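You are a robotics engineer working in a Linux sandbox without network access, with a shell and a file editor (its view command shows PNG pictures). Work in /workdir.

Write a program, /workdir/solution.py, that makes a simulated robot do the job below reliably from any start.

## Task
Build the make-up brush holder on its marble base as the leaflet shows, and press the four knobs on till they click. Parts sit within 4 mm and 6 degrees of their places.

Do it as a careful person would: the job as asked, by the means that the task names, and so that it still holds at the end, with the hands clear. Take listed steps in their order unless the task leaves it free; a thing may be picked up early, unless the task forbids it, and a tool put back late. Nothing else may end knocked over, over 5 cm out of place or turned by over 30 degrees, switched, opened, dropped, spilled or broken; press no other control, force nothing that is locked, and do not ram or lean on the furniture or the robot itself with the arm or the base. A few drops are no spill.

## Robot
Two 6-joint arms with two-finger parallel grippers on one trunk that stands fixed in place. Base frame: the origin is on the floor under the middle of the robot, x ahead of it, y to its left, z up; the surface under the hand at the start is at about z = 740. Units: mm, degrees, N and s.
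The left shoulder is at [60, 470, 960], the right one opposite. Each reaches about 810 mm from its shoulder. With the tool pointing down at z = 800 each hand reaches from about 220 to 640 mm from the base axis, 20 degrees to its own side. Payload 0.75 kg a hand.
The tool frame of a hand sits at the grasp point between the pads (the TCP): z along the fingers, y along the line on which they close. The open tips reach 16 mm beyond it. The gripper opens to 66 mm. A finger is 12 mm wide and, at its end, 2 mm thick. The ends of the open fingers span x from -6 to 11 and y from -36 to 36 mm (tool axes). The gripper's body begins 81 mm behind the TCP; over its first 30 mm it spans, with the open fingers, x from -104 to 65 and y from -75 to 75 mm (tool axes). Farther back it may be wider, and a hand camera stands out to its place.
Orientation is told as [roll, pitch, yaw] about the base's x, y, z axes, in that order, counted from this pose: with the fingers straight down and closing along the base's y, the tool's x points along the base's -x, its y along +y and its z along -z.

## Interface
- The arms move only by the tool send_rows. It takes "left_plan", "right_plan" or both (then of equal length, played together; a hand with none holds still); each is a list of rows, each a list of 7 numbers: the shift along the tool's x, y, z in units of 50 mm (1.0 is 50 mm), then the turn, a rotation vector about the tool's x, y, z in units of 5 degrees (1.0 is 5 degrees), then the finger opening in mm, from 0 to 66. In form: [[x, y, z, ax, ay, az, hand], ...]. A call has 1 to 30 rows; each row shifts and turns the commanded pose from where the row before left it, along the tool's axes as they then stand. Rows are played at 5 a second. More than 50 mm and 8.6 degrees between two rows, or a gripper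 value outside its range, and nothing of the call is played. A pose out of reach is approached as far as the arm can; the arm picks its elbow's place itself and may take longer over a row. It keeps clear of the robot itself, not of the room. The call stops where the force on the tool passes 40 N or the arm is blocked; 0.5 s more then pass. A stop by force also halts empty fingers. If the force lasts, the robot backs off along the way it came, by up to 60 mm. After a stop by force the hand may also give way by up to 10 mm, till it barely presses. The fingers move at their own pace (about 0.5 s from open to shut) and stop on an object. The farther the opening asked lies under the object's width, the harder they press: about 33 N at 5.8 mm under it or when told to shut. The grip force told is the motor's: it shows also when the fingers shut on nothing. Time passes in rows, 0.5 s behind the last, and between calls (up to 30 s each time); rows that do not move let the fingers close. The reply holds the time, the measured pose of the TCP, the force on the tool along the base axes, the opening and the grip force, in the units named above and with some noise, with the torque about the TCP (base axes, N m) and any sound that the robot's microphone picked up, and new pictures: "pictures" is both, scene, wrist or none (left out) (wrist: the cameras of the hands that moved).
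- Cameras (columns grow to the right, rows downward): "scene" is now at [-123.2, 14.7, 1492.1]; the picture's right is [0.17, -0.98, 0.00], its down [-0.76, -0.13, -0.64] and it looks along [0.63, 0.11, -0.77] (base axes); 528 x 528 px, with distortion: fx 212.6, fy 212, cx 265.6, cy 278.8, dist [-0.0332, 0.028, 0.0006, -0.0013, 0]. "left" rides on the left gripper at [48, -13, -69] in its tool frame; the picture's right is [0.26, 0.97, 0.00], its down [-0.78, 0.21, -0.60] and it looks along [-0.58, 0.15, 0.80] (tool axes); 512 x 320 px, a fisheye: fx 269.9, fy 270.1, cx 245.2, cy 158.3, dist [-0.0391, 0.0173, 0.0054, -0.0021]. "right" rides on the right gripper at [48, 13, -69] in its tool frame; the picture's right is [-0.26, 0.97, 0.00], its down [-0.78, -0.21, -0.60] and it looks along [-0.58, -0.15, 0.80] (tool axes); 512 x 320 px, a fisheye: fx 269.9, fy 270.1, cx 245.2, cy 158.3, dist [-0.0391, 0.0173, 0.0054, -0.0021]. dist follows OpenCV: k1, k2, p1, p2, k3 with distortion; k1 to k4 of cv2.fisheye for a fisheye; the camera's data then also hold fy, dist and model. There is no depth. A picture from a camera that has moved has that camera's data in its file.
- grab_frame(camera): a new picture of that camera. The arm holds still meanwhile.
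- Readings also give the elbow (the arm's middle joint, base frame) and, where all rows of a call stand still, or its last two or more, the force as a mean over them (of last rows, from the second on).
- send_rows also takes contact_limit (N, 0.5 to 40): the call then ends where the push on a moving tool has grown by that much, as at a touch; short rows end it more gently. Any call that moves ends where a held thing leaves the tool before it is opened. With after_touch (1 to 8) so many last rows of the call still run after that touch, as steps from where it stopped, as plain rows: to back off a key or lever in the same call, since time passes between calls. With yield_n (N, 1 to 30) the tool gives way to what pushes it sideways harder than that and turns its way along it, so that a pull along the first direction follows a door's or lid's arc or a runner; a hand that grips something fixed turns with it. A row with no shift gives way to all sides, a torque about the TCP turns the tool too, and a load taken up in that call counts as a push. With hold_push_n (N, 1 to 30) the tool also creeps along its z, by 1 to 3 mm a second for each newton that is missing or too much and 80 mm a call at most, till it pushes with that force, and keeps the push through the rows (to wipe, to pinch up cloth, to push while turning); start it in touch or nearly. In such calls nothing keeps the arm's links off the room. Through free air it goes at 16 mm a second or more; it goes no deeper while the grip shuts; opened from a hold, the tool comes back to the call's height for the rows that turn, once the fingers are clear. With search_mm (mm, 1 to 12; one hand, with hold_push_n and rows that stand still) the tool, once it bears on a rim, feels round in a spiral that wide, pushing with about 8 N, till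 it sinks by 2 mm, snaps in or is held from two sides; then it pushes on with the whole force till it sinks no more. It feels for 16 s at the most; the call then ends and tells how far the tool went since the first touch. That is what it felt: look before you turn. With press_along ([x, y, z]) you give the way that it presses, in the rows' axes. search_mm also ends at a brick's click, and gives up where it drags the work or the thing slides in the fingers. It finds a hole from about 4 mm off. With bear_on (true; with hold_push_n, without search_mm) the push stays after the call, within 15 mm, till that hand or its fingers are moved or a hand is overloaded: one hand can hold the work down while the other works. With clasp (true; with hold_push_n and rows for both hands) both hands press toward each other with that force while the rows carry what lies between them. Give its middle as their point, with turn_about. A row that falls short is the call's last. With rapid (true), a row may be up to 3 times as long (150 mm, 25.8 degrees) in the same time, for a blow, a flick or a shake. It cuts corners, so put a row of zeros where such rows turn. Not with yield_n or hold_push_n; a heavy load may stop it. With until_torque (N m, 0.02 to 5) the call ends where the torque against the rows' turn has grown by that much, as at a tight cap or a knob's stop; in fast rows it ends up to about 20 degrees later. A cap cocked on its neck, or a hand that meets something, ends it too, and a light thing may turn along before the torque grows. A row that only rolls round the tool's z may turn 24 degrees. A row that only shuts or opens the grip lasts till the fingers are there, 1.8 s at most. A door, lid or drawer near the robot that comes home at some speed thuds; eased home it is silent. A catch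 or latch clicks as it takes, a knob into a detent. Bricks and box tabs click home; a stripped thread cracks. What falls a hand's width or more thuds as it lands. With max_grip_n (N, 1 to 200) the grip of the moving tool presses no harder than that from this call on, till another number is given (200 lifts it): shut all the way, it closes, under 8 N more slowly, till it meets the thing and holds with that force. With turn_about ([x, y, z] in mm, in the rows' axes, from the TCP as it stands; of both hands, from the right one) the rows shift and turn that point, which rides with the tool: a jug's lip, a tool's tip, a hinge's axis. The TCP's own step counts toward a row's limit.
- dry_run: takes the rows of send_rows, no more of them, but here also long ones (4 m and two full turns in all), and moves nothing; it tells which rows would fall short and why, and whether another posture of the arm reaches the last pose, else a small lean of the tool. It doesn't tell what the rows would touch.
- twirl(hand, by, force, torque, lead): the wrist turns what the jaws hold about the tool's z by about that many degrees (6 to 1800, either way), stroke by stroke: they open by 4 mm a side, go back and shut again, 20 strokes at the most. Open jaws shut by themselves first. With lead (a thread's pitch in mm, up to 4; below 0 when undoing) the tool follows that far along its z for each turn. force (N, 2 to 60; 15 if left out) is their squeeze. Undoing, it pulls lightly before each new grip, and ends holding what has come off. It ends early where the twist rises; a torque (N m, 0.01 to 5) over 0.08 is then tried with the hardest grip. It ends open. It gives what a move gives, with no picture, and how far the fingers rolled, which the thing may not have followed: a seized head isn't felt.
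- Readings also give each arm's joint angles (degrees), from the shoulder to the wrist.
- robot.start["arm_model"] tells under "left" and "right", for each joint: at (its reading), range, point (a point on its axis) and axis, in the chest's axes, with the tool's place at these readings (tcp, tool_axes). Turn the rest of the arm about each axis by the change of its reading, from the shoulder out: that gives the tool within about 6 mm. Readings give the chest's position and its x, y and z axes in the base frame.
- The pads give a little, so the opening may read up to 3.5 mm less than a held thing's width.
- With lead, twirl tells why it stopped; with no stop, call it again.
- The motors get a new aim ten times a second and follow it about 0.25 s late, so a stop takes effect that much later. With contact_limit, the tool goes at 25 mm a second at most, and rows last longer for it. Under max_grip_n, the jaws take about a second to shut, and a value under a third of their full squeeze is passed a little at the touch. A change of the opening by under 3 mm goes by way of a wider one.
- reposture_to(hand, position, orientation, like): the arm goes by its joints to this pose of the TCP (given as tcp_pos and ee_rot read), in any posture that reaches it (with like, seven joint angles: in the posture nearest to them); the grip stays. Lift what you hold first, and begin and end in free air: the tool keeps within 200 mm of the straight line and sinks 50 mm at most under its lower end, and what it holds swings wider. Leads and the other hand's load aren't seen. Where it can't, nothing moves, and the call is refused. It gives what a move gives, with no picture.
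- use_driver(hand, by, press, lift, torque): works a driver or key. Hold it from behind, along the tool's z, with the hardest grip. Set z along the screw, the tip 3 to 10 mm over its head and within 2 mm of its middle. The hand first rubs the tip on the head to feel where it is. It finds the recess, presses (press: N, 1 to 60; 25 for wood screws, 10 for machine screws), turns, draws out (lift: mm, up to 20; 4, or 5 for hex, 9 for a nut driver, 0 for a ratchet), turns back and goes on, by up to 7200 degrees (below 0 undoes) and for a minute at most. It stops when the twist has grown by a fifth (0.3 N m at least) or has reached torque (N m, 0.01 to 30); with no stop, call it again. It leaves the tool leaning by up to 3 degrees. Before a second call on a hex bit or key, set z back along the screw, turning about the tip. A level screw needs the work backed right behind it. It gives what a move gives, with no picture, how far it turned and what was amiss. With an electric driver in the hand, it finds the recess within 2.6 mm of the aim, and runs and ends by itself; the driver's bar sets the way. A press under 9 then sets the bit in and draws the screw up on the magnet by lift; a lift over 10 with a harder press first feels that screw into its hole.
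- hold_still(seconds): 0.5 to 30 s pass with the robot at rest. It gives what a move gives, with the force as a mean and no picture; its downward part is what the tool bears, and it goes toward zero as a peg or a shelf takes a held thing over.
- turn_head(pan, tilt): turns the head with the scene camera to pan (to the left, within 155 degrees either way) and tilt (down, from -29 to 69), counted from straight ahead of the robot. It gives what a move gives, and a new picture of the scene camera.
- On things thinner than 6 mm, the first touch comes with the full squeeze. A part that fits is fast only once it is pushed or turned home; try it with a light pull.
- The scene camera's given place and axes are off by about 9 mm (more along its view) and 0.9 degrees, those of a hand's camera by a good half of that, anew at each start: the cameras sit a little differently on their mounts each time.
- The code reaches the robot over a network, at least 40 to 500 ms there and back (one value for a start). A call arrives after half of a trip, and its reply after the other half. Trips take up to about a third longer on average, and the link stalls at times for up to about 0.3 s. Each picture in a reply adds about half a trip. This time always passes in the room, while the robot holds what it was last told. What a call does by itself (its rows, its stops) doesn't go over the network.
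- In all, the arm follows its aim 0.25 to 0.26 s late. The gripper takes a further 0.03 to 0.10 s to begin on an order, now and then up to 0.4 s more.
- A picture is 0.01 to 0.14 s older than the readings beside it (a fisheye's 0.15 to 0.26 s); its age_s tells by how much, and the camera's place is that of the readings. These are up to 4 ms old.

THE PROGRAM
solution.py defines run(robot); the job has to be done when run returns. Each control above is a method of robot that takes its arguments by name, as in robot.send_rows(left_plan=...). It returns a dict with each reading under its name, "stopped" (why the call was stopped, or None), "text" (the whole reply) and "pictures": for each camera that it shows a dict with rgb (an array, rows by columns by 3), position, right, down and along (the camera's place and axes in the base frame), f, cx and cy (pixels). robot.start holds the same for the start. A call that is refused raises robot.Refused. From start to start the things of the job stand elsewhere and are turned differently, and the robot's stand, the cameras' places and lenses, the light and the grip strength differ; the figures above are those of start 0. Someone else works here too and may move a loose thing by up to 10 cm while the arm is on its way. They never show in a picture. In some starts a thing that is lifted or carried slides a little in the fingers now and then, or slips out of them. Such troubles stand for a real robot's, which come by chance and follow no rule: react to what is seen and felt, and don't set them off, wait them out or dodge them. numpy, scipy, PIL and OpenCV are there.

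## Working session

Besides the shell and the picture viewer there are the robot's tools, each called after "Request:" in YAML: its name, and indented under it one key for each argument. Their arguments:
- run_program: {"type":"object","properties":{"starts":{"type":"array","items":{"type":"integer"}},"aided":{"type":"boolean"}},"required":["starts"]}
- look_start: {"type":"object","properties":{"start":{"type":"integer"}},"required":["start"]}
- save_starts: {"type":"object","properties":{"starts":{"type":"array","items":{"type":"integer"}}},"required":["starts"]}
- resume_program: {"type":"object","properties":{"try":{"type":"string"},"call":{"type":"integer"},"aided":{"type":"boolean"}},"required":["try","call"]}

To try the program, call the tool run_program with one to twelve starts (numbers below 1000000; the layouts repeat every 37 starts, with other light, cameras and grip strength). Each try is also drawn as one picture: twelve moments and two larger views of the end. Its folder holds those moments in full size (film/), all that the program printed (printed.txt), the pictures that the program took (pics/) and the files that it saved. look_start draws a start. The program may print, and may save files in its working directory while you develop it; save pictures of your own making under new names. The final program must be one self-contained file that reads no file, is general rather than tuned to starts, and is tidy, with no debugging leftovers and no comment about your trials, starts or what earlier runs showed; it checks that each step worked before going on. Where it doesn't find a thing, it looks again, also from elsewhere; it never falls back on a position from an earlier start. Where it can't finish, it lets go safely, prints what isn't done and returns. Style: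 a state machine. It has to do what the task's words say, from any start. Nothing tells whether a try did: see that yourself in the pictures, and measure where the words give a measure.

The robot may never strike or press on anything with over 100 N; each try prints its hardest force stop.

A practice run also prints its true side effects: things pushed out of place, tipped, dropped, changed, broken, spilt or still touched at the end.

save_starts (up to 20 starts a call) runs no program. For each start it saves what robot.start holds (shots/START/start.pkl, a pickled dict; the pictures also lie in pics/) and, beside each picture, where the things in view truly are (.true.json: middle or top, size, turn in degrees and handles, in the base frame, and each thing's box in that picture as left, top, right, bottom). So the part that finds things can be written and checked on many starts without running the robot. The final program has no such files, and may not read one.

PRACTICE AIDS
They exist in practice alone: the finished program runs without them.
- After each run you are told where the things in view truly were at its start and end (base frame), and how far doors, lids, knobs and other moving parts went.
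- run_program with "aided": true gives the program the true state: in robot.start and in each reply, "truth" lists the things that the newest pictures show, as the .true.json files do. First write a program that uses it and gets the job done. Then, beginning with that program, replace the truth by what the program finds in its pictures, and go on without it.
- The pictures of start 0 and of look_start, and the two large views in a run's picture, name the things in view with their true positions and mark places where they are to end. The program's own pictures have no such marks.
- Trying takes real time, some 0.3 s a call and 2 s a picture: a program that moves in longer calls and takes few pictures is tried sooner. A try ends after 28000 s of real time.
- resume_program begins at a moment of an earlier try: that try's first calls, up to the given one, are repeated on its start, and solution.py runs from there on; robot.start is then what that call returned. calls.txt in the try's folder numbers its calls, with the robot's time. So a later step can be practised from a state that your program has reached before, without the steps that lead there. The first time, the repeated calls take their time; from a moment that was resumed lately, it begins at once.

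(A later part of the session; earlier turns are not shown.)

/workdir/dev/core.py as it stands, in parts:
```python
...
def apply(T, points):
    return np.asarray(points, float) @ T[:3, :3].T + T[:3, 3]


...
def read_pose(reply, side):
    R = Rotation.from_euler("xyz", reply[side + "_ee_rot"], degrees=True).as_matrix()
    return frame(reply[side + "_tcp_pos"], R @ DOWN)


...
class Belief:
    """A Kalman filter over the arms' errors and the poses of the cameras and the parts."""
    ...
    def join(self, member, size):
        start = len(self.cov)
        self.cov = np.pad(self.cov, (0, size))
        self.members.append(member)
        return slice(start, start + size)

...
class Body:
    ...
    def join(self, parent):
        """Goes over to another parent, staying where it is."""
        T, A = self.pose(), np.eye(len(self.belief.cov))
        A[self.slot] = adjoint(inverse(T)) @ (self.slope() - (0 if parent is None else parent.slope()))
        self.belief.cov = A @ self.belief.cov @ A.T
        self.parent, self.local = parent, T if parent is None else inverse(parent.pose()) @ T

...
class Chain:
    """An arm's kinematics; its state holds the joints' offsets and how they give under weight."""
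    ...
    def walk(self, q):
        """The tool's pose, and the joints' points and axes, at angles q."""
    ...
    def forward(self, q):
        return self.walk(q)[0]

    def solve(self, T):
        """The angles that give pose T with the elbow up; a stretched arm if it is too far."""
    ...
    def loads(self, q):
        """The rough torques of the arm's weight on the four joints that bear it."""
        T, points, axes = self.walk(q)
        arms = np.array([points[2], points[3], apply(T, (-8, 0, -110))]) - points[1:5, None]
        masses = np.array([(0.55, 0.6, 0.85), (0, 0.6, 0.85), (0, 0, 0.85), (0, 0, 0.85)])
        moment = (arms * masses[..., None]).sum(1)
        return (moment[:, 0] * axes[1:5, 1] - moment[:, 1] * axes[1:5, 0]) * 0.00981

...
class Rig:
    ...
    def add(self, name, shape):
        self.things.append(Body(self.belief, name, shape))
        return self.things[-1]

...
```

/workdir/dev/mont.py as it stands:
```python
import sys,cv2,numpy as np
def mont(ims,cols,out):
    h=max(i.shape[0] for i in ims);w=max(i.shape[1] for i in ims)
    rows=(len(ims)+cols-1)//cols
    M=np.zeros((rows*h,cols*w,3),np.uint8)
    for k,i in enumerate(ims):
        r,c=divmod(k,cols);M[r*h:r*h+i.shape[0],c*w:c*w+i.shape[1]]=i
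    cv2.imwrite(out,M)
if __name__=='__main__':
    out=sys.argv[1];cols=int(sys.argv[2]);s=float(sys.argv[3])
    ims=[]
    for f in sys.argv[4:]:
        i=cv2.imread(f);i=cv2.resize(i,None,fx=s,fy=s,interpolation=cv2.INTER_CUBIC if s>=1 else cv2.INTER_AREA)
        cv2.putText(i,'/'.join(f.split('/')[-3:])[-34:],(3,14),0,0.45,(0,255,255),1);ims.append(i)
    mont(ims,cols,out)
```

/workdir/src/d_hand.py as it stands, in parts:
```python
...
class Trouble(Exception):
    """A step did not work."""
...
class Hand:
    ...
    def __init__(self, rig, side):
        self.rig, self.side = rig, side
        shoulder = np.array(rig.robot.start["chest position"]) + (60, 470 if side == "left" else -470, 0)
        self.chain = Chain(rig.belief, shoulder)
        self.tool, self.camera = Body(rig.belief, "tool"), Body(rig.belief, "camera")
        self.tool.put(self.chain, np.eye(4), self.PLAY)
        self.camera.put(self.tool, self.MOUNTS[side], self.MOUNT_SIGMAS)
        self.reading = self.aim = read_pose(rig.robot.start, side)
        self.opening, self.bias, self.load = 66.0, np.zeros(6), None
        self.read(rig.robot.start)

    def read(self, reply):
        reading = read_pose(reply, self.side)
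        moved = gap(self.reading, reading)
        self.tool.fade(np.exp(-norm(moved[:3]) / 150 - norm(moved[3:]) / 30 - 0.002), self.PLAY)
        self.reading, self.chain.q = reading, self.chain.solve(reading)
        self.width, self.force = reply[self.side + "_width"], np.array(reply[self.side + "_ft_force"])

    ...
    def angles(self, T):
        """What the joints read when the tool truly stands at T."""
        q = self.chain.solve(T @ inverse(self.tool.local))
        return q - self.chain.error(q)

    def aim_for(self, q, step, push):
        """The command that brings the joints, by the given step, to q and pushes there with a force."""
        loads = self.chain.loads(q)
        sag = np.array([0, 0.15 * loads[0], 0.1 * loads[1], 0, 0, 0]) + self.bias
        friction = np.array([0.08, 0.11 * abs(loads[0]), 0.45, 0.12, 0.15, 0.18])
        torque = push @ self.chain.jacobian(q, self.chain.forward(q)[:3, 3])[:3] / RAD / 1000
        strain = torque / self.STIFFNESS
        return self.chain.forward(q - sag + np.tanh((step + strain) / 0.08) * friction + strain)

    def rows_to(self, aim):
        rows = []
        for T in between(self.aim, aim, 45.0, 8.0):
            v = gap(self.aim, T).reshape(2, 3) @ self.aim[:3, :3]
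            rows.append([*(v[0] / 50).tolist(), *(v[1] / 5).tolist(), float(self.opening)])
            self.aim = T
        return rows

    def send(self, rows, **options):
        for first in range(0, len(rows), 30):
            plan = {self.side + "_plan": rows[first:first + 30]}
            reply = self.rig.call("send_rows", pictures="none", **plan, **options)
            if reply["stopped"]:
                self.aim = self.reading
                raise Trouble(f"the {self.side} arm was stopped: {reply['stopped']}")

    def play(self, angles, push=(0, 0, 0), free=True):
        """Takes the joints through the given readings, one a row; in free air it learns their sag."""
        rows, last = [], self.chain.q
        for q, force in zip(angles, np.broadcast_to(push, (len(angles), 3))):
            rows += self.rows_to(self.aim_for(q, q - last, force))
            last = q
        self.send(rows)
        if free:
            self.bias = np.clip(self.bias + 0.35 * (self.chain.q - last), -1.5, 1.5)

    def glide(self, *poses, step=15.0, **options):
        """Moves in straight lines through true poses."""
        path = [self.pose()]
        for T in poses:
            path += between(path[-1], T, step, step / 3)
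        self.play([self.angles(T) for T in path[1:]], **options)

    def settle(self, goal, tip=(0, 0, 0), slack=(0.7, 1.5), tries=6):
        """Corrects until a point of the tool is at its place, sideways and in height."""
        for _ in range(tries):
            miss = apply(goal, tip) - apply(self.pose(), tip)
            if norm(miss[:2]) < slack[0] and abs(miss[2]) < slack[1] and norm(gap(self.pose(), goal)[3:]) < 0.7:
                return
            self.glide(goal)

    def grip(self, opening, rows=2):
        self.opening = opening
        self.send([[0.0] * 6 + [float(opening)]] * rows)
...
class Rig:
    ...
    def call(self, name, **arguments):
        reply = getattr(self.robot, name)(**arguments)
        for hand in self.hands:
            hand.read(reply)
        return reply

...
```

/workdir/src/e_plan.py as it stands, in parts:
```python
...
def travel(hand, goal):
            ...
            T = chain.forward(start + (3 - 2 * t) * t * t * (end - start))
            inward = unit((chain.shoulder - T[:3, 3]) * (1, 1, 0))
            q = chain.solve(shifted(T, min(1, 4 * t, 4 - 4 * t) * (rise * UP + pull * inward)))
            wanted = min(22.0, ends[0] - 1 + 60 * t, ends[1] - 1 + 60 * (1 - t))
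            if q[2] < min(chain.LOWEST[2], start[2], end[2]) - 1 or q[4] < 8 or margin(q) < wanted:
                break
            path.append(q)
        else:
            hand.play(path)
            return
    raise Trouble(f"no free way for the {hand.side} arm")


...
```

Request:
run_program:
  starts: [19]
  aided: true

```text
start 19: the program ran to its end; ended at 283 s after 185 calls; force stops 0; side effects: none; picture: runs/011_start19/film.png
truly, at the start (base frame, mm): marble base middle [320.0, 65.0, 748.0], turned 10.0 degrees; pink pane middle [455.0, 403.0, 795.0], turned -7.0 degrees; pink pane middle [451.0, 363.0, 795.0], turned -7.0 degrees; pink pane middle [446.0, 323.0, 795.0], turned -7.0 degrees; pink pane middle [441.0, 283.0, 795.0], turned -7.0 degrees; white divider middle [437.0, 244.0, 793.0], turned -7.0 degrees; teal divider middle [432.0, 204.0, 793.0], turned -7.0 degrees; grooved post middle [422.0, -75.0, 808.0], turned -75.0 degrees; grooved post middle [437.0, -130.0, 808.0], turned -75.0 degrees; grooved post middle [451.0, -184.0, 808.0], turned -75.0 degrees; grooved post middle [465.0, -238.0, 808.0], turned -75.0 degrees; top frame middle [333.0, -129.0, 764.0], turned -75.0 degrees; pearl knob middle [440.0, 39.0, 749.0], turned -118.0 degrees; pearl knob middle [317.0, -270.0, 758.0], turned -5.0 degrees; pearl knob middle [395.0, -46.0, 758.0], turned 177.0 degrees; pearl knob middle [517.0, -300.0, 749.0], turned 126.0 degrees
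truly, at the end (base frame, mm): marble base middle [316.0, 65.0, 748.0], turned 13.0 degrees; pink pane middle [455.0, 403.0, 795.0], turned -7.0 degrees; pink pane middle [451.0, 363.0, 795.0], turned -7.0 degrees; pink pane middle [446.0, 323.0, 795.0], turned -7.0 degrees; pink pane middle [441.0, 283.0, 795.0], turned -7.0 degrees; white divider middle [278.0, 52.0, 758.0], turned -79.0 degrees; teal divider middle [432.0, 204.0, 793.0], turned -7.0 degrees; grooved post middle [356.0, 123.0, 813.0], turned 12.0 degrees; grooved post middle [436.0, -130.0, 808.0], turned -75.0 degrees; grooved post middle [451.0, -184.0, 808.0], turned -75.0 degrees; grooved post middle [465.0, -238.0, 808.0], turned -75.0 degrees; top frame middle [333.0, -129.0, 764.0], turned -75.0 degrees; pearl knob middle [440.0, 39.0, 749.0], turned -118.0 degrees; pearl knob middle [317.0, -270.0, 758.0], turned -5.0 degrees; pane board middle [443.0, 302.0, 752.0], turned -97.0 degrees; post board middle [374.0, -175.0, 751.0], turned -75.0 degrees
 4.3  4.8 -0.4]
down [ 0.1  2.2 12.8  4.7  4.3 -0.4] [-3.5 -3.5  2.3]
side 0 [ 2.1  0.8 13.8  4.8  4.2 -0.3] [4.5 5.2 3. ]
side 1 [ 16.8 -11.6  11.    4.3   3.6  -1.8] [8.5 9.9 4.2]
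side 2 [ 30.3 -27.2   7.4   2.9   2.4  -2.4] [-2.7 -2.7 -2.1]
level 6 [ 19.9 -14.5   8.7  -0.2  -1.   -0.9] [-2.6 -8.7 -2.4]
level 0 [ 19.8 -12.5   7.8   0.   -1.3  -1.1] [8.2 5.  2.4]
level -3 [ 19.7 -12.    6.2   0.2  -1.4  -1.1] [7.7 4.1 2.8]
level -6 [ 20.  -11.2   1.5   0.1  -1.5  -1.2] [8.1 6.1 3.5]
  see 25 l marble  ok 3.7 0.35/10 grooved ok 0.7 0.80/12
  see 26 r marble  ok 1.5 0.57/5 grooved ok 2.4 0.73/12
  off [ 20.1 -13.    1.8   0.   -1.9  -2.2] [0.58 0.57 0.45 0.35 0.19 0.52]
  see 27 l marble  ok 1.2 0.46/9 grooved ok 1.3 0.78/18
  see 28 r marble  FAIL -1.0 0.00/0 grooved ok 0.7 0.73/12
  off [ 2.9 -2.8 19.4 -0.3 -0.  -0.4] [0.59 0.5  0.34 0.32 0.19 0.55]
hover [-1.9 -4.9 11.5 -5.1 -4.1  0.6]
down [-2.5 -4.4 11.2 -5.  -3.8  0.4] [-3.2 -6.6  3. ]
side 0 [-2.  -2.6 11.2 -4.9 -4.1  0.2] [-3.9 -8.5  3.2]
side 1 [-17.5   9.1  12.   -4.2  -2.9   1.3] [-3.7 -6.7  2.6]
side 2 [-34.   21.9  14.9  -3.2  -1.8   2. ] [1.6 1.8 1. ]
level 6 [-0.6 -1.7 12.9  0.   0.2 -0.1] [1.6 3.5 3.1]
level 0 [ 0.3 -0.6 12.3  0.4  0.3 -0.4] [-3.8 -7.6  9.6]
level -3 [ 1.1  1.4 12.4  1.   0.2 -0.8] [ -7.1 -10.7  10.3]
level -6 [ 1.7  2.9 12.3  1.2 -0.  -0.6] [-3.3 -5.1 12.7]
  see 29 l marble  ok 0.7 0.52/6 grooved ok 2.2 0.35/18
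  see 30 r marble  FAIL -1.0 0.00/0 grooved ok 4.3 0.54/12
  off [ 0.2  2.1 12.8  1.5  0.7 -0.9] [0.68 0.62 0.43 0.35 0.2  0.6 ]
  see 31 l marble  ok 0.4 0.47/9 grooved ok 5.0 0.70/18
  see 32 r marble  FAIL -1.0 0.00/0 grooved ok 1.9 0.66/12
  off [-0.5 -5.9 18.6 -2.8  1.6 -0.4] [0.67 0.57 0.41 0.33 0.19 0.6 ]
hover [ 3.9 -0.4 19.4  4.3 -4.8 -0.4]
down [ 3.6  0.1 13.1  4.2 -4.7 -0.3] [-7.1 -8.9  1.9]
side 0 [ 1.1 -2.  11.7  4.  -4.7 -0.4] [11.2 17.8 -4.2]
side 1 [-1.  -2.4 11.2  3.9 -5.   0.6] [3.6 6.4 2.1]
side 2 [-2.3 -3.6 11.   3.6 -5.   1. ] [1.4 2.4 3.4]
level 6 [ 0.6  1.2 12.5  0.4  0.  -0.1] [-11.  -15.2   1.7]
level 0 [ 1.9  3.  12.3  0.9 -0.3 -0.4] [3.3 3.5 8.2]
level -3 [ 3.8  3.2 12.1  1.  -0.6 -0.6] [4.6 5.3 8.5]
level -6 [ 4.   3.8 12.2  1.2 -0.6 -0.4] [-4.6 -7.7  9.7]
  see 33 l marble  ok 1.2 0.51/7 grooved ok 2.2 0.77/18
  see 34 r marble  FAIL -1.0 0.00/0 grooved ok 1.0 0.72/12
  off [ 4.7  3.5 12.3  0.3 -0.5 -0.2] [0.72 0.61 0.44 0.33 0.19 0.61]
  see 35 l marble  ok 1.5 0.48/7 grooved ok 4.5 0.62/23
left at [50.06 46.1  -9.49 -0.88 -0.42 -0.46]
```

```bash
cd /workdir && head -95 runs/011_start19/printed.txt; cd runs/011_start19 && python ../../dev/mont.py ../../tmp/a.png 3 0.65 v005.jpg v006.jpg v007.jpg v009.jpg v013.jpg v015.jpg v019.jpg v021.jpg v023.jpg
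```

```text
  see 0 r marble  ok 2.6 0.93/66
  see 1 l marble  ok 1.7 0.91/66
plan white [ 0.   28.76 15.57 40.  ]
  see 2 l white d ok 1.1 0.61/16
  see 3 l white d ok 1.1 0.62/18
picked white 2.0 [-0.38  0.15 -1.38 -0.15  0.1  -0.12]
  see 4 l white d ok 0.5 0.68/10
  inhand [-0.94  0.17  0.23  0.11  0.71 -0.03]
== checkpoint white held call 18
  see 5 r marble  ok 2.0 0.91/40 white d ok 0.7 0.31/12
  see 6 l marble  ok 1.3 0.83/31 white d ok 0.6 0.44/10
  off [-0.6 -1.5 22.  -0.4 -0.3 -0.1] [0.46 0.2  0.34 0.24 0.42 0.29]
hover [ 1.9 -0.1 11.4  0.  -3.9  0. ]
down [ 1.8 -0.2  5.9 -0.1 -3.9 -0.1] [-1.7  2.   3.3]
level 4 [ 1.4  1.1  7.   0.1 -0.6  0.3] [-6.9 11.2  4.1]
level 0 [ 3.5  1.7  6.9  0.3 -1.   0.5] [-6.1 10.7 10.3]
level -3 [ 4.   1.9  6.8  0.3 -1.   0.5] [-1.6  4.3 15.3]
level -6 [ 4.9  2.4  6.4  0.4 -1.1  0.5] [-7.1 11.8 17.1]
  see 7 r marble  ok 0.6 0.88/42 white d ok 1.2 0.32/8
  see 8 l marble  ok 1.6 0.85/31 white d ok 1.8 0.32/7
  off [ 5.3  1.6  7.1 -0.  -1.2  0.3] [0.45 0.26 0.39 0.26 0.41 0.29]
hover [ 1.9  0.2 11.5 -0.  -4.  -0.2]
down [ 3.1  0.6  6.   0.  -4.3 -0.1] [ 1.  -1.3  3.6]
level 4 [ 2.5  0.5  7.7 -0.  -0.7  0.1] [-7.5 10.7  5.6]
level 0 [ 3.3  1.1  7.4  0.2 -0.8  0.1] [-5.4  9.   9.5]
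level -3 [ 3.8  2.1  7.3  0.4 -1.   0.3] [ 1.6 -2.  18.7]
level -6 [ 4.8  1.7  6.9  0.2 -1.2  0.4] [-6.  10.8 18.5]
  see 9 r marble  ok 1.0 0.88/42 white d ok 1.0 0.35/8
  see 10 l marble  ok 0.9 0.86/31 white d ok 1.7 0.42/8
  off [ 5.2  1.1  7.3 -0.2 -1.5  0.1] [0.43 0.21 0.37 0.23 0.38 0.28]
hover [ 2.1  0.8 12.   0.  -3.9  0.1]
down [ 3.4  1.6  8.1  0.2 -4.1  0.1] [-0.5 -1.   7.4]
sweep -1 [ 5.1 -2.   7.7 -0.2 -4.3  0. ] [ 3.4 -3.2  3. ]
sweep 1 [ 4.   1.8  7.6  0.5 -4.2 -0. ] [-1.8 -1.   3.4]
sweep -2 [ 3.8 -3.4  5.9 -0.3 -4.2 -0.1] [ 7.  -6.7  0.9]
level 4 [ 3.7 -0.4  8.4  0.2 -0.6 -0.2] [-8.2 10.7  7.3]
level 0 [ 4.6  0.2  7.8  0.3 -0.8 -0.3] [-2.5  3.8 15.1]
level -3 [ 6.2  0.4  7.6  0.3 -1.  -0.2] [-2.5  2.  15.6]
level -6 [ 7.   1.7  7.5  0.4 -1.4 -0.3] [ 0.9 -1.2 21.2]
  see 11 r marble  ok 0.6 0.87/42 white d ok 1.1 0.34/10
  see 12 l marble  ok 1.0 0.89/28 white d ok 0.7 0.52/9
  off [ 6.6  1.2  7.6  0.3 -1.1 -0.3] [0.41 0.19 0.32 0.21 0.35 0.27]
hover [ 2.4  1.4 10.2  0.2 -3.8 -0.2]
down [ 2.7  0.1  6.1 -0.1 -4.1 -0.1] [-0.5 -0.8  3.6]
level 4 [ 2.1  0.1  7.9 -0.  -0.6 -0.1] [-7.4 12.   7.2]
level 0 [ 3.2  0.5  7.8 -0.  -0.7 -0. ] [-6.5 10.8 12.3]
level -3 [ 4.7  1.4  7.3  0.  -1.2 -0. ] [-0.9  1.3 19.2]
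level -6 [ 5.8  1.4  7.4  0.  -1.4 -0.1] [-7.1 11.6 20.9]
  see 13 r marble  ok 0.9 0.90/42 white d ok 0.7 0.35/9
  see 14 l marble  ok 1.0 0.89/29 white d ok 0.8 0.47/8
  off [ 6.   1.1  7.4 -0.1 -1.2 -0.3] [0.4  0.21 0.32 0.22 0.35 0.27]
  see 15 r marble  ok 0.4 0.90/41 white d FAIL 1.1 0.17/9
left at [ -0.17  -1.88 -15.08  -0.45   0.08 -90.24]
== checkpoint white placed call 76
plan post [39.   11.45 21.38 21.25]
  see 16 r grooved ok 1.8 0.74/17
  see 17 r grooved ok 1.5 0.72/16
picked post 15.2 [-0.76 -0.69  6.28 -0.07  0.34  0.2 ]
  see 18 r grooved ok 1.3 0.73/12
  inhand [-0.57  2.16  0.14  1.09  0.39 -0.46]
== checkpoint post held call 99
  see 19 l marble  ok 1.7 0.91/12 grooved ok 2.2 0.74/17
  see 20 r marble  FAIL -1.0 0.00/0 grooved ok 1.2 0.69/12
  off [  3.6 -14.5  23.9  -2.9   0.3  -1.8] [1.02 0.86 0.67 0.35 0.22 0.51]
hover [-4.6 -5.  11.3 -5.1  5.   0.4]
down [-4.  -3.4 10.6 -4.8  5.1  0.3] [-11.3 -17.3   2.2]
side 0 [-2.5 -0.2 10.4 -4.6  5.2  0.1] [-11.5 -19.9   2. ]
side 1 [ 1.4  0.9 12.7 -4.3  4.5  0.3] [1.1 2.3 0.7]
side 2 [ 4.5  3.1 13.5 -3.8  4.1 -0.2] [11.6 16.  -2.2]
level 6 [-0.5 -2.8 11.6 -0.4 -0.  -0.3] [12.6 18.2 -2.9]
level 0 [ 0.3 -1.8  4.3 -0.2 -0.2 -0.3] [-4.  -7.5  3.5]
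level -3 [ 0.3 -1.7  3.2 -0.2 -0.2 -0.4] [-2.2 -1.8  4. ]
level -6 [ 0.4 -1.8  0.3 -0.2 -0.3 -0.4] [-2.2 -3.7  4.6]
  see 21 l marble  ok 0.6 0.83/7 grooved ok 1.1 0.77/13
  see 22 r marble  FAIL -1.0 0.00/1 grooved ok 1.1 0.73/12
  off [ 1.  -1.5 -0.1  0.1 -0.6 -0.4] [1.05 0.92 0.79 0.37 0.22 0.55]
  see 23 l marble  ok 0.7 0.84/9 grooved ok 2.7 0.74/18
  see 24 r marble  FAIL -1.0 0.00/0 grooved ok 1.3 0.74/12
  off [-0.7  0.7 20.3  0.8 -0.4  0. ] [0.94 0.81 0.6  0.32 0.21 0.55]
hover [-2.1  0.4 14.3  4.3  4.8 -0.4]
down [ 0.1  2.2 12.8  4.7  4.3 -0.4] [-3.5 -3.5  2.3]
side 0 [ 2.1  0.8 13.8  4.8  4.2 -0.3] [4.5 5.2 3. ]
side 1 [ 16.8 -11.6  11.    4.3   3.6  -1.8] [8.5 9.9 4.2]
side 2 [ 30.3 -27.2   7.4   2.9   2.4  -2.4] [-2.7 -2.7 -2.1]
level 6 [ 19.9 -14.5   8.7  -0.2  -1.   -0.9] [-2.6 -8.7 -2.4]
level 0 [ 19.8 -12.5   7.8   0.   -1.3  -1.1] [8.2 5.  2.4]
level -3 [ 19.7 -12.    6.2   0.2  -1.4  -1.1] [7.7 4.1 2.8]
level -6 [ 20.  -11.2   1.5   0.1  -1.5  -1.2] [8.1 6.1 3.5]
  see 25 l marble  ok 3.7 0.35/10 grooved ok 0.7 0.80/12
  see 26 r marble  ok 1.5 0.57/5 grooved ok 2.4 0.73/12
  off [ 20.1 -13.    1.8   0.   -1.9  -2.2] [0.58 0.57 0.45 0.35 0.19 0.52]
  see 27 l marble  ok 1.2 0.46/9 grooved ok 1.3 0.78/18
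  see 28 r marble  FAIL -1.0 0.00/0 grooved ok 0.7 0.73/12
  off [ 2.9 -2.8 19.4 -0.3 -0.  -0.4] [0.59 0.5  0.34 0.32 0.19 0.55]
hover [-1.9 -4.9 11.5 -5.1 -4.1  0.6]
```

View /workdir/tmp/a.png

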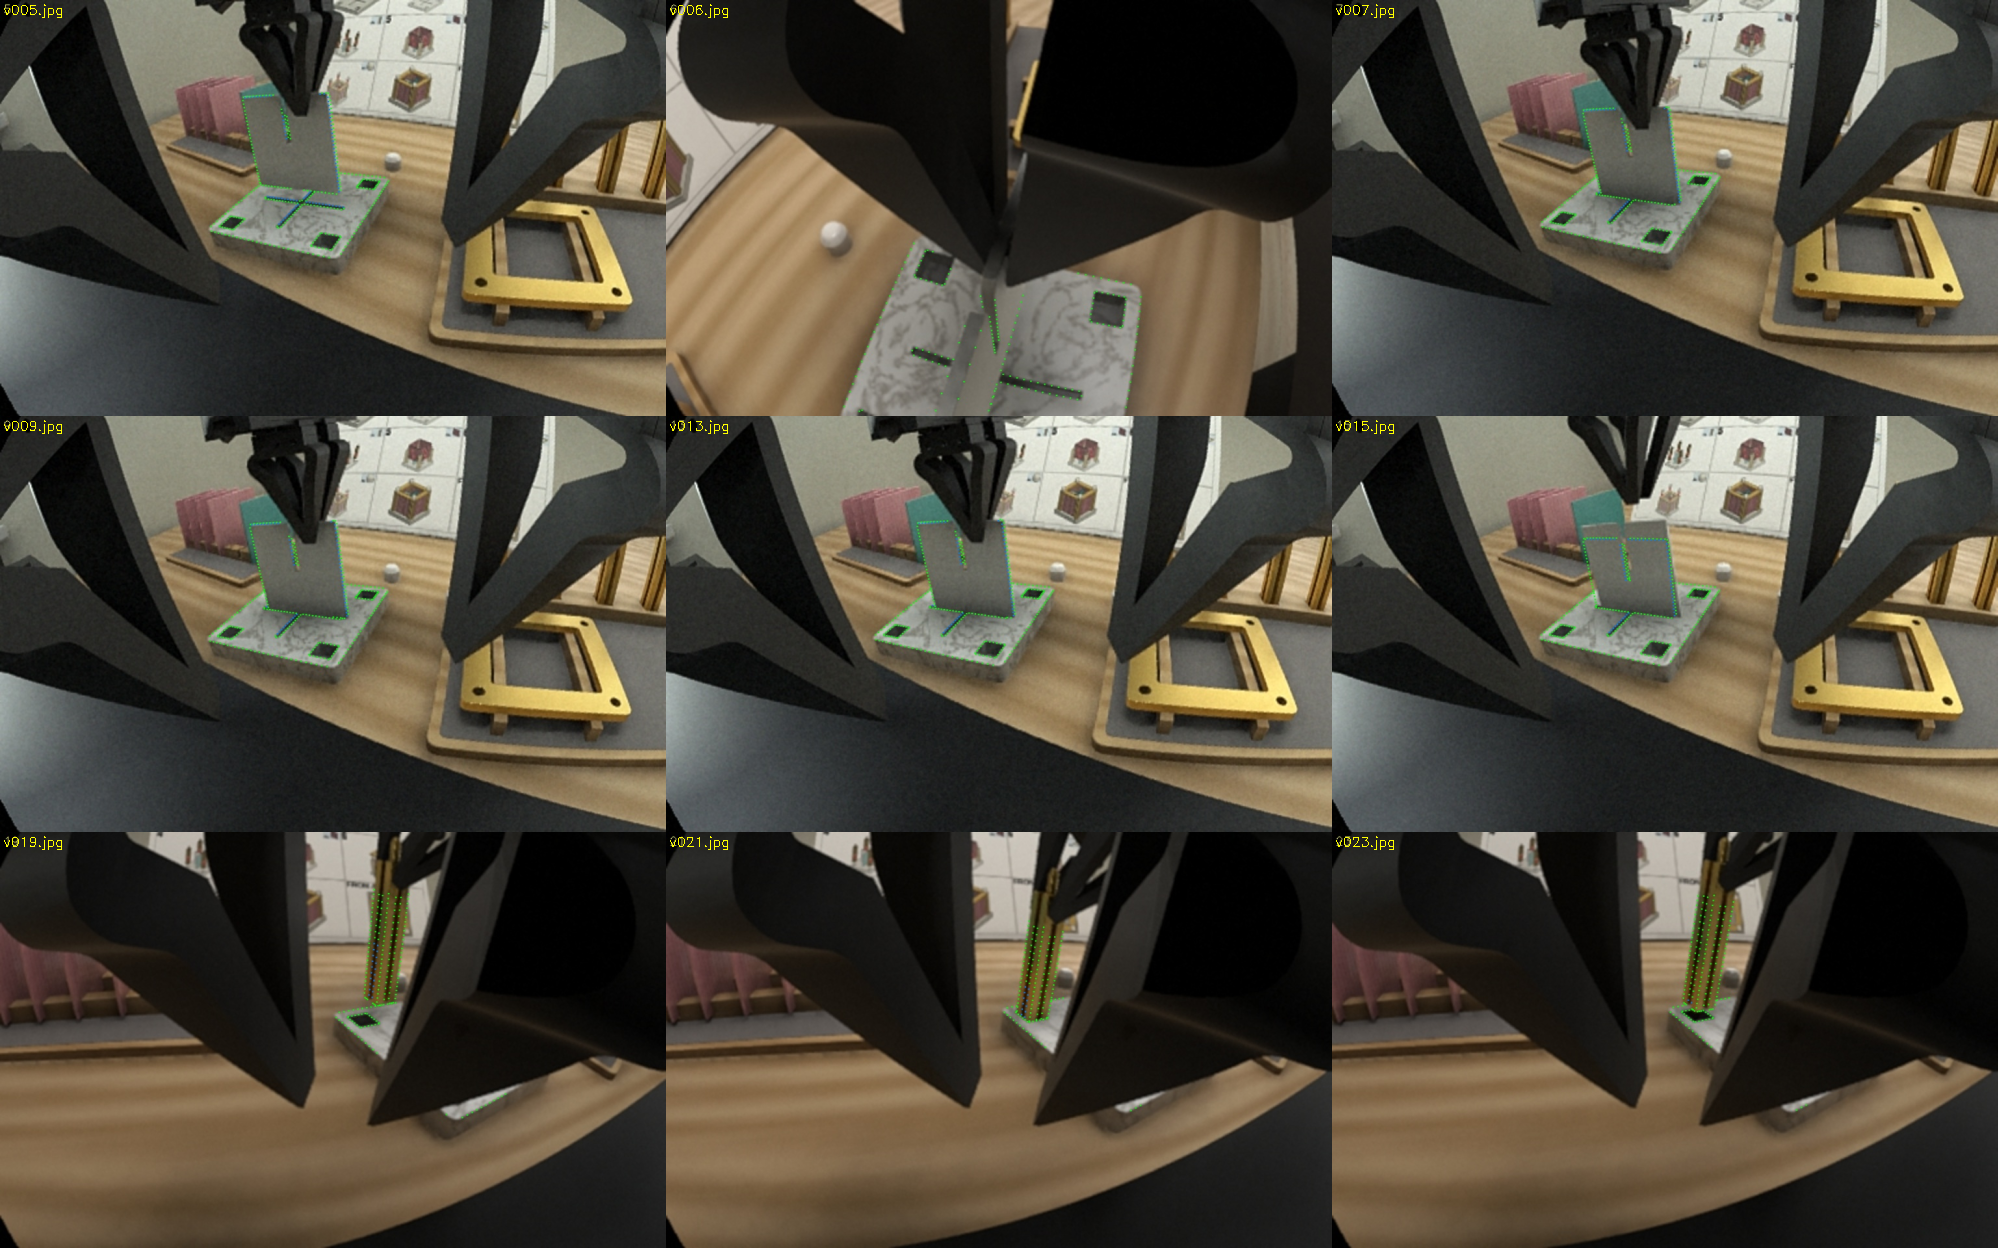

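```bash
cd /workdir && cat > tmp/t10.py <<'E'
import sys;sys.path[:0]=['dev']
from tw import *
LOG=pickle.load(open(sys.argv[1]+'/log.pkl','rb'));h=sys.argv[2]
ch=Chain(Belief(),np.array([60,470 if h=='left' else -470,960.]));pq=pa=np.zeros(6)
for k,l in enumerate(LOG):
    r=l['reply'];q=ch.solve(read_pose(r,h));qa=ch.solve(l['aim'][h])
    if int(sys.argv[3])<=k<int(sys.argv[4]) and h+'_plan' in l['args']:
        f=lambda v:' '.join('%5.2f'%x for x in np.clip(v,-9,9))
        print(k,'%2d'%len(l['args'][h+'_plan']),'%.1f'%(r['t']-LOG[k-1]['reply']['t']),'daim',f(qa-pa),'| dq',f(q-pq),'| lag',f(q-qa))
    pq,pa=q,qa
    if k==int(sys.argv[4])-1:print(q,ch.loads(q))
E
python tmp/t10.py runs/011_start19 right 78 128
```

```text
78 12 3.2 daim  9.00  9.00 -7.90 -9.00 -9.00  9.00 | dq  9.00  9.00 -5.52 -9.00 -9.00  9.00 | lag -1.49 -2.39  0.48  3.81  2.47 -4.34
79  1 0.7 daim  0.00  0.00  0.00  0.00  0.00  0.00 | dq  0.14  0.08 -0.07 -0.17  0.01  0.18 | lag -1.35 -2.32  0.41  3.64  2.48 -4.16
80  3 1.3 daim -1.77  5.93 -3.94 -3.07 -2.58  1.50 | dq -1.19  5.98 -3.50 -3.15 -2.26  1.90 | lag -0.76 -2.28  0.84  3.57  2.80 -3.76
81  1 0.7 daim  0.00  0.00  0.00  0.00  0.00  0.00 | dq -0.02  0.10 -0.18  0.09  0.03 -0.13 | lag -0.79 -2.18  0.66  3.66  2.83 -3.89
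82  1 0.8 daim -0.01 -0.31  0.17 -0.30 -0.49 -0.03 | dq -0.09  0.02  0.02 -0.39 -0.79  0.22 | lag -0.87 -1.85  0.51  3.57  2.53 -3.64
83  1 0.8 daim  0.10  0.00 -0.08 -0.00  0.00  0.00 | dq -0.01  0.01 -0.07  0.08 -0.04 -0.17 | lag -0.98 -1.84  0.52  3.65  2.50 -3.81
84  1 0.9 daim  0.03  0.00 -0.03 -0.00  0.00  0.00 | dq  0.03  0.01 -0.03 -0.02  0.04 -0.20 | lag -0.98 -1.84  0.52  3.63  2.53 -4.01
85  1 0.7 daim -0.00  0.00 -0.02 -0.00  0.00  0.00 | dq  0.01  0.01 -0.05  0.04  0.03 -0.04 | lag -0.96 -1.82  0.48  3.67  2.56 -4.05
86  1 0.8 daim -0.00  0.00  0.08 -0.00  0.00  0.00 | dq -0.00  0.01 -0.04  0.04  0.01 -0.05 | lag -0.96 -1.82  0.36  3.71  2.57 -4.10
87  1 0.7 daim  0.02  0.00  0.16 -0.00  0.00  0.00 | dq  0.00  0.01 -0.04 -0.12  0.03  0.25 | lag -0.98 -1.81  0.17  3.59  2.61 -3.85
88  5 1.6 daim -1.55  4.14 -2.98 -1.77 -1.80  1.00 | dq -1.36  3.62 -2.09 -1.66 -1.82  1.03 | lag -0.78 -2.33  1.06  3.70  2.59 -3.82
89  1 0.7 daim  0.01  0.01 -0.20 -0.01  0.00  0.01 | dq -0.04  0.12 -0.30  0.08 -0.10 -0.25 | lag -0.83 -2.22  0.96  3.79  2.48 -4.08
90  1 0.8 daim  0.02  0.00 -0.09 -0.00  0.00  0.00 | dq -0.05  0.08 -0.28 -0.15 -0.23  0.40 | lag -0.91 -2.14  0.77  3.64  2.25 -3.67
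91  1 0.8 daim  0.06  0.00  0.53 -0.00  0.00  0.00 | dq  0.02 -0.01  0.05 -0.25 -0.18 -0.05 | lag -0.95 -2.15  0.29  3.39  2.07 -3.73
92  1 0.7 daim -0.02  0.00 -0.27 -0.00  0.00  0.00 | dq -0.09 -0.03  0.09  0.11 -0.17 -0.37 | lag -1.02 -2.18  0.65  3.50  1.90 -4.10
93  1 0.7 daim  0.09  0.00 -0.27 -0.00  0.00  0.00 | dq -0.00  0.07 -0.14  0.63  0.12 -0.67 | lag -1.12 -2.12  0.78  4.14  2.01 -4.77
94  1 0.8 daim  0.04  0.00  0.49 -0.00 -0.00  0.00 | dq  0.01  0.00  0.00 -0.54  0.02  0.79 | lag -1.15 -2.11  0.29  3.60  2.03 -3.98
95  5 1.8 daim  0.00  0.00  0.00  0.00  0.00  0.00 | dq -0.02 -0.00  0.05 -0.23 -0.09  0.29 | lag -1.16 -2.11  0.34  3.37  1.95 -3.69
96  4 1.3 daim -0.15 -4.42 -1.00  4.97  2.11 -5.87 | dq -0.03 -2.52 -1.04  5.15  2.23 -6.19 | lag -1.04 -0.21  0.30  3.55  2.07 -4.01
97  2 1.0 daim  0.02 -3.03 -1.40  4.85  3.03 -5.82 | dq  0.08 -2.93 -1.33  3.77  2.97 -4.87 | lag -0.98 -0.12  0.36  2.48  2.01 -3.06
98  1 0.7 daim  0.00  0.00  0.00  0.00  0.00  0.00 | dq -0.02 -0.04 -0.02  0.10 -0.00 -0.05 | lag -1.00 -0.16  0.34  2.58  2.00 -3.11
99 23 5.3 daim -0.95  9.00 -9.00  9.00  9.00 -9.00 | dq -1.08  9.00 -9.00  9.00  9.00 -9.00 | lag -1.14 -1.32 -0.45 -1.83  2.41  2.30
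102  1 0.9 daim  0.00  0.00  0.00  0.00  0.00  0.00 | dq  0.01 -0.04  0.13 -0.01 -0.13  0.07 | lag -1.17 -1.22 -0.20 -1.67  2.16  1.97
103  2 1.1 daim  0.12  9.00 -9.00 -3.18  9.00  7.50 | dq  0.01  9.00 -9.00 -2.60  9.00  6.85 | lag -1.28 -0.79  0.07 -1.10  1.98  1.33
104  1 0.8 daim  0.07 -2.40  1.18  0.81 -0.34 -0.99 | dq  0.01 -0.36  0.48  0.63 -0.20 -0.66 | lag -1.34  1.25 -0.63 -1.27  2.12  1.66
105  1 0.7 daim  0.05  1.40  0.05  0.34 -0.00 -0.39 | dq -0.01 -0.18  0.41  0.31  0.11 -0.39 | lag -1.41 -0.34 -0.27 -1.30  2.23  1.66
106  1 0.8 daim  0.06  0.91 -0.96  0.23 -0.00 -0.25 | dq -0.03  0.50 -0.72  0.02  0.12 -0.04 | lag -1.50 -0.75 -0.03 -1.52  2.35  1.87
107  1 0.9 daim  0.07 -2.35  1.08  0.23 -0.00 -0.24 | dq  0.04  0.03 -0.07  0.38  0.17 -0.37 | lag -1.53  1.62 -1.17 -1.37  2.52  1.73
108  1 0.7 daim  0.05 -0.12  0.20  0.09 -0.00 -0.11 | dq  0.09 -0.27  0.16 -0.13  0.13  0.18 | lag -1.49  1.47 -1.22 -1.59  2.65  2.02
109  1 1.0 daim  0.00  0.36  0.15  0.14 -0.00 -0.14 | dq  0.01 -0.20  1.22  0.49 -0.72 -0.84 | lag -1.49  0.91 -0.15 -1.24  1.94  1.32
110  3 1.1 daim -0.02  2.17 -0.53  0.11 -0.75 -0.23 | dq -0.05  0.41 -0.57  0.28  0.01 -0.03 | lag -1.52 -0.84 -0.19 -1.06  2.70  1.52
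111  7 2.0 daim -0.00  1.82 -3.42 -0.51  1.60  1.07 | dq  0.07  1.48 -2.87 -0.24  1.08  1.03 | lag -1.45 -1.17  0.36 -0.79  2.19  1.48
112  4 1.4 daim -0.23 -0.66  0.00  0.07 -0.66 -0.29 | dq -0.11 -0.00 -0.32 -0.05 -0.29 -0.49 | lag -1.33 -0.52  0.04 -0.91  2.56  1.28
113  5 1.6 daim -0.15 -0.73 -0.06  0.11 -0.42  0.21 | dq -0.02  0.11 -0.19  0.02 -0.70  0.17 | lag -1.20  0.32 -0.09 -1.01  2.28  1.23
114 12 2.9 daim  0.36 -9.00  9.00  6.26 -9.00 -9.00 | dq  0.15 -9.00  9.00  5.26 -9.00 -9.00 | lag -1.40  0.30 -0.03 -2.01  1.91  2.41
115  8 2.2 daim -0.02  2.63 -0.48  0.36 -0.58 -0.56 | dq  0.02  0.65  0.28  0.56 -0.98 -0.85 | lag -1.37 -1.68  0.72 -1.80  1.51  2.12
116  5 1.5 daim -0.01  0.26 -0.02  0.18 -0.22 -0.27 | dq  0.02  0.08  0.06  0.01 -0.18  0.03 | lag -1.34 -1.87  0.81 -1.97  1.54  2.43
117  7 2.0 daim -0.00  0.24  0.15  0.18 -0.29 -0.27 | dq  0.02  0.16  0.25  0.15 -0.41 -0.32 | lag -1.32 -1.95  0.91 -2.00  1.43  2.38
119  1 0.9 daim  0.00  0.00  0.00  0.00  0.00  0.00 | dq  0.00  0.02  0.01  0.01 -0.02 -0.02 | lag -1.32 -1.92  0.92 -1.98  1.38  2.35
120  7 2.2 daim  0.03 -3.64 -1.61 -2.00  3.14  3.18 | dq  0.07 -0.86 -2.38 -1.54  3.58  2.67 | lag -1.28  0.86  0.15 -1.51  1.82  1.83
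122  1 0.8 daim  0.00  0.00  0.00  0.00  0.00  0.00 | dq  0.03 -0.12  0.14 -0.07 -0.12  0.06 | lag -1.26  0.70  0.34 -1.46  1.65  1.81
123  2 1.1 daim -2.50  3.81 -1.58  7.19  3.11 -3.45 | dq -2.44  1.60 -0.93  6.42  2.78 -2.82 | lag -1.20 -1.51  0.99 -2.24  1.32  2.44
124  1 0.7 daim -0.03  0.20 -0.24  0.34 -0.16 -0.15 | dq  0.02  0.19 -0.09  0.50 -0.02 -0.26 | lag -1.15 -1.52  1.14 -2.08  1.46  2.33
125  1 0.8 daim -0.05 -0.00 -0.22  0.00  0.04 -0.00 | dq -0.02  0.36 -0.96  0.11  0.44 -0.05 | lag -1.12 -1.16  0.41 -1.96  1.86  2.28
126  1 0.7 daim -0.04 -0.41  1.01  0.00 -0.21 -0.00 | dq -0.00 -0.04  0.58  0.00 -0.37 -0.09 | lag -1.09 -0.79 -0.03 -1.97  1.71  2.19
127  1 0.8 daim -0.04  0.23 -0.99  0.00  0.05 -0.00 | dq -0.03  0.02  0.12  0.18 -0.16 -0.04 | lag -1.08 -1.00  1.08 -1.79  1.49  2.15
[ 54.3   54.9   51.17  36.15  55.29 -63.75] [ 9.9   4.41 -0.39  0.18]
```

```bash
cd /workdir && python tmp/t10.py runs/011_start19 right 0 80; python tmp/t10.py runs/011_start19 left 18 40;  python - <<'E'
import pickle,re
LOG=pickle.load(open('runs/011_start19/log.pkl','rb'))
seen=set()
for k,l in enumerate(LOG):
    for line in l['reply']['text'].split('\n'):
        key=re.sub(r'[-\d.]+','#',line)
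        if key not in seen:seen.add(key);print(k,line[:260])
E
```

```text
2 14 3.4 daim  9.00  9.00  9.00 -0.05 -9.00 -9.00 | dq  9.00  9.00 -9.00 -0.06 -9.00 -9.00 | lag -0.26  0.20  0.91  0.00  0.26  0.29
3  1 0.8 daim  0.00  0.00  0.00  0.00  0.00  0.00 | dq -0.00  0.02 -0.03  0.00 -0.09 -0.10 | lag -0.26  0.22  0.88  0.00  0.17  0.19
4 14 3.5 daim -9.00 -9.00  9.00 -4.65  9.00  9.00 | dq -9.00 -9.00  9.00 -4.52  9.00  9.00 | lag  0.03  1.09 -0.08  0.14 -0.27 -0.33
19 15 3.6 daim  9.00  9.00  5.74 -9.00 -9.00  9.00 | dq  9.00  9.00  4.75 -9.00 -9.00  9.00 | lag -1.00 -2.95 -0.63  2.72  4.33 -2.42
20  1 0.8 daim  0.00  0.00  0.00  0.00  0.00  0.00 | dq  0.02  0.05 -0.01  0.18 -0.03 -0.31 | lag -0.97 -2.90 -0.64  2.90  4.31 -2.73
33  1 0.7 daim  0.00  0.00  0.00  0.00  0.00  0.00 | dq  0.01 -0.00  0.03 -0.02 -0.02  0.04 | lag -0.97 -2.73 -0.42  3.07  4.13 -2.89
45  1 0.7 daim  0.00  0.00  0.00  0.00  0.00  0.00 | dq  0.00  0.01  0.01 -0.01 -0.02  0.02 | lag -0.97 -2.68 -0.27  3.07  4.02 -2.85
61  1 0.7 daim  0.00  0.00  0.00  0.00  0.00  0.00 | dq  0.00  0.00  0.00  0.00  0.00  0.00 | lag -0.96 -2.62 -0.32  3.11  4.12 -2.97
71  1 0.7 daim  0.00  0.00  0.00  0.00  0.00  0.00 | dq -0.00 -0.01  0.02 -0.00 -0.01  0.00 | lag -0.97 -2.61 -0.26  3.06  4.05 -2.92
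75  1 0.7 daim  0.00  0.00  0.00  0.00  0.00  0.00 | dq  0.00  0.01  0.01 -0.01 -0.02  0.02 | lag -0.97 -2.60 -0.25  3.05  4.04 -2.91
77 13 3.3 daim -9.00 -9.00 -6.05  9.00  9.00 -9.00 | dq -9.00 -9.00 -7.70  9.00  9.00 -9.00 | lag -0.64 -0.16 -1.90 -0.48  3.88  0.37
78 12 3.2 daim  9.00  9.00 -7.90 -9.00 -9.00  9.00 | dq  9.00  9.00 -5.52 -9.00 -9.00  9.00 | lag -1.49 -2.39  0.48  3.81  2.47 -4.34
79  1 0.7 daim  0.00  0.00  0.00  0.00  0.00  0.00 | dq  0.14  0.08 -0.07 -0.17  0.01  0.18 | lag -1.35 -2.32  0.41  3.64  2.48 -4.16
[ 60.34  20.09 105.5  -51.65  37.13  79.27] [6.95 3.83 0.31 0.05]
18 16 3.9 daim -9.00  9.00 -9.00  1.88  1.83  9.00 | dq -9.00  9.00 -9.00  2.08  1.69  9.00 | lag  0.13  0.05  0.59  0.08 -0.30 -0.23
21  1 0.8 daim  0.00  0.00  0.00  0.00  0.00  0.00 | dq  0.01  0.00  0.04 -0.00 -0.04  0.01 | lag  0.10  0.20  0.61 -0.07 -0.21  0.00
22  1 0.8 daim  0.81 -3.73  5.52 -1.55 -7.01  1.29 | dq  0.72 -2.04  5.06 -1.15 -6.49  0.98 | lag  0.01  1.89  0.15  0.33  0.31 -0.31
23  1 0.9 daim -0.17  1.67  0.00 -0.02 -0.10  0.07 | dq  0.01  0.11  0.51 -0.24 -0.44  0.55 | lag  0.19  0.33  0.66  0.12 -0.04  0.18
24  1 0.8 daim -0.04 -0.86 -1.00  0.26  0.34 -0.48 | dq -0.04  0.04 -0.68  0.02  0.32 -0.17 | lag  0.19  1.24  0.97 -0.12 -0.06  0.49
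25  1 0.7 daim -0.01 -0.41  1.00  0.03 -0.35 -0.07 | dq -0.11 -0.04  0.10  0.08 -0.19 -0.15 | lag  0.09  1.60  0.07 -0.06  0.09  0.41
26  1 0.7 daim  0.11  0.36  0.06 -0.06  0.19  0.06 | dq  0.04 -0.07  0.34 -0.08  0.06 -0.31 | lag  0.02  1.18  0.35 -0.09 -0.03  0.04
27  1 0.8 daim -0.04  0.67 -0.92  0.10 -0.13  0.37 | dq -0.05  0.06 -0.24  0.20  0.12  0.14 | lag  0.01  0.56  1.03  0.01  0.22 -0.19
28  5 1.5 daim  0.03  0.81  1.10 -0.19 -0.98 -0.03 | dq  0.05  0.51  0.27 -0.14 -0.74  0.25 | lag  0.04  0.26  0.20  0.06  0.46  0.10
29  8 2.2 daim -0.85  3.36 -5.87  1.97  5.79 -1.95 | dq -0.65  2.82 -4.76  1.72  4.93 -1.87 | lag  0.24 -0.28  1.31 -0.18 -0.40  0.17
30  5 1.6 daim  0.04  0.33  0.61 -0.09 -0.78  0.22 | dq -0.01  0.05 -0.08 -0.02 -0.38 -0.20 | lag  0.19 -0.57  0.62 -0.11 -0.00 -0.24
31  8 2.1 daim  0.01  0.24  0.28 -0.01 -0.38  0.04 | dq -0.00  0.09 -0.14  0.00  0.05 -0.01 | lag  0.18 -0.72  0.20 -0.10  0.44 -0.29
32  9 2.4 daim  0.00  0.29  0.25 -0.00 -0.46 -0.00 | dq -0.00  0.03  0.01  0.04 -0.26 -0.02 | lag  0.17 -0.97 -0.03 -0.06  0.63 -0.31
34  1 0.9 daim  0.00  0.00  0.00  0.00  0.00  0.00 | dq -0.01  0.03 -0.06  0.00  0.03 -0.01 | lag  0.12 -0.92 -0.13  0.05  0.64 -0.41
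35  3 1.4 daim -0.21 -3.54 -1.47  0.64  2.76 -0.66 | dq -0.23 -0.68 -0.21  0.48  1.60 -0.25 | lag  0.10  1.94  1.13 -0.10 -0.51 -0.00
36  1 0.7 daim  0.96 -2.85  6.06 -2.02 -6.31  1.93 | dq  0.70 -2.85  5.12 -1.81 -5.66  1.81 | lag -0.17  1.94  0.19  0.11  0.13 -0.12
37  1 0.8 daim  0.05  1.09 -0.28  0.19  0.26 -0.11 | dq  0.03 -0.07  0.24 -0.03  0.05 -0.04 | lag -0.18  0.78  0.70 -0.12 -0.08 -0.06
38  1 0.7 daim  0.03  0.52 -0.68  0.05 -0.08  0.10 | dq -0.02  0.03 -0.24  0.18 -0.26 -0.03 | lag -0.23  0.29  1.14  0.01 -0.26 -0.18
39  1 0.8 daim  0.05 -0.14  0.63 -0.23  0.23  0.06 | dq  0.09 -0.05  0.11 -0.13  0.29  0.26 | lag -0.19  0.38  0.62  0.12 -0.20  0.02
[-57.4   32.83  84.56  -1.89  57.99  18.84] [8.09 3.91 0.04 0.12]
0 t: 1.3
0 left_tcp_pos: [300.4, 299.3, 994.7]
0 left_ee_rot: [0.6, 1.1, 0.0]
0 left_ft_force: [7.4, -5.7, 2.0]
0 left_ft_torque: [0.09, 0.17, 0.05]
0 left_width: 65.9
0 left_gripper_force: 0.0
0 left_joint angles: [35.3, -9.8, 0.0, 113.5, 0.2, 77.5, 35.2]
0 left_elbow: [66.1, 465.9, 1265.9]
0 right_tcp_pos: [338.2, -98.5, 991.0]
0 right_ee_rot: [-0.7, 0.5, 0.2]
0 right_ft_force: [2.1, 2.6, 2.5]
0 right_ft_torque: [-0.19, 0.19, -0.02]
0 right_width: 65.9
0 right_gripper_force: 0.0
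0 right_joint angles: [53.2, 22.1, 0.0, 72.6, 0.0, 86.2, 52.9]
0 right_elbow: [161.0, -335.1, 1214.9]
0 chest position: [0.1, 0.0, 959.9]
0 chest axes: [[1.0, 0.0, 0.0], [0.0, 1.0, 0.0], [0.0, 0.0, 1.0]]
0 head pan, tilt: [6.1, 46.0]
2 right joints allow a turn about the tool's z of: [170.0, -170.0]
3 left_mean force: [6.31, -4.12, 1.03]
3 right_mean force: [-4.74, -10.23, 2.03]
5 left joints allow a turn about the tool's z of: [170.0, -170.0]
19 right hand out of reach, approached as far as the arm can: row 14 (row 14: the arm would meet the robot's body; short by 8.0 mm and 1.0 degrees)
```

```bash
cd /workdir && python - <<'E'
import pickle,sys;sys.path[:0]=['dev']
from tw import *
LOG=pickle.load(open('runs/011_start19/log.pkl','rb'))
for h in ('left','right'):
    T=read_pose(LOG[19]['reply'],h);ch=Chain(Belief(),np.array([60,470 if h=='left' else -470,960.]));print(T[:3],ch.walk(ch.solve(T))[1][2:4],apply(T,[[68,0,-80],[-106,0,-110]]))
s=open('src/d_hand.py').read()
s=s.replace('''        self.opening, self.bias, self.load = 66.0, np.zeros(6), None''','''        self.opening, self.load = 66.0, None''').replace('0, 0, 0]) + self.bias','0, 0, 0])')
a=s.index('    def send(self');b=s.index('    def glide(')
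s=s[:a]+'''    def send(self, rows, **options):
        for first in range(0, len(rows), 30):
            plan = {self.side + "_plan": rows[first:first + 30]}
            reply = self.rig.call("send_rows", pictures="none", **plan, **options)
            if reply["stopped"]:
                self.aim = self.reading
                raise Trouble(f"the {self.side} arm was stopped: {reply['stopped']}")
            self.fell_short |= "out of reach" in reply["text"]

    def rows_for(self, angles, push):
        rows, last = [], self.chain.q
        for q, force in zip(angles, np.broadcast_to(push, (len(angles), 3))):
            rows += self.rows_to(self.aim_for(q, q - last, force))
            last = q
        return rows

    def can_play(self, angles):
        """Asks the robot whether the way is clear of its own body."""
        aim = self.aim
        rows = self.rows_for(angles[::-1][::1 + len(angles) // 14][::-1], np.zeros(3))
        self.aim = aim
        return "every row is in reach" in self.rig.robot.dry_run(**{self.side + "_plan": rows[:30]})["text"]

    def play(self, angles, push=(0, 0, 0), free=True):
        """Takes the joints through the given readings, one a row; in free air it learns from the miss."""
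        self.fell_short = False
        self.send(self.rows_for(angles, push))
        miss = self.chain.q - angles[-1]
        if self.fell_short:
            self.aim = self.aim_for(self.chain.q, np.zeros(6), np.zeros(3))
        elif free:
            gain = np.clip(abs(miss).max() / 1.5, 0.35, 0.9)
            self.aim = self.chain.forward(self.chain.solve(self.aim) - gain * miss * -1)

'''+s[b:]
s=s.replace('- gain * miss * -1','+ gain * miss').replace('self.opening, self.load = 66.0, None','self.opening, self.load, self.fell_short = 66.0, None, False')
open('src/d_hand.py','w').write(s)
s=open('src/e_plan.py').read()
s=s.replace('''        else:
            hand.play(path)
            return
''','''        if len(path) == steps and hand.can_play(path):
            hand.play(path)
            return
''')
open('src/e_plan.py','w').write(s)
E
```

```text
[[ -0.25   0.97  -0.01 321.5 ]
 [  0.97   0.25  -0.03  46.7 ]
 [ -0.02  -0.01  -1.   850.4 ]] [[ 177.04  283.65 1172.43]
 [ 322.71   51.7  1050.03]] [[304.73 114.46 928.83]
 [349.06 -53.05 962.77]]
[[ -0.56  -0.77   0.3  190.6 ]
 [ -0.73   0.63   0.26 -74.2 ]
 [ -0.39  -0.07  -0.92 856.9 ]] [[  85.3  -346.65 1238.74]
 [ 130.44 -126.51 1040.  ]] [[ 128.51 -144.85  903.57]
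 [ 216.68  -25.56  999.34]]
```

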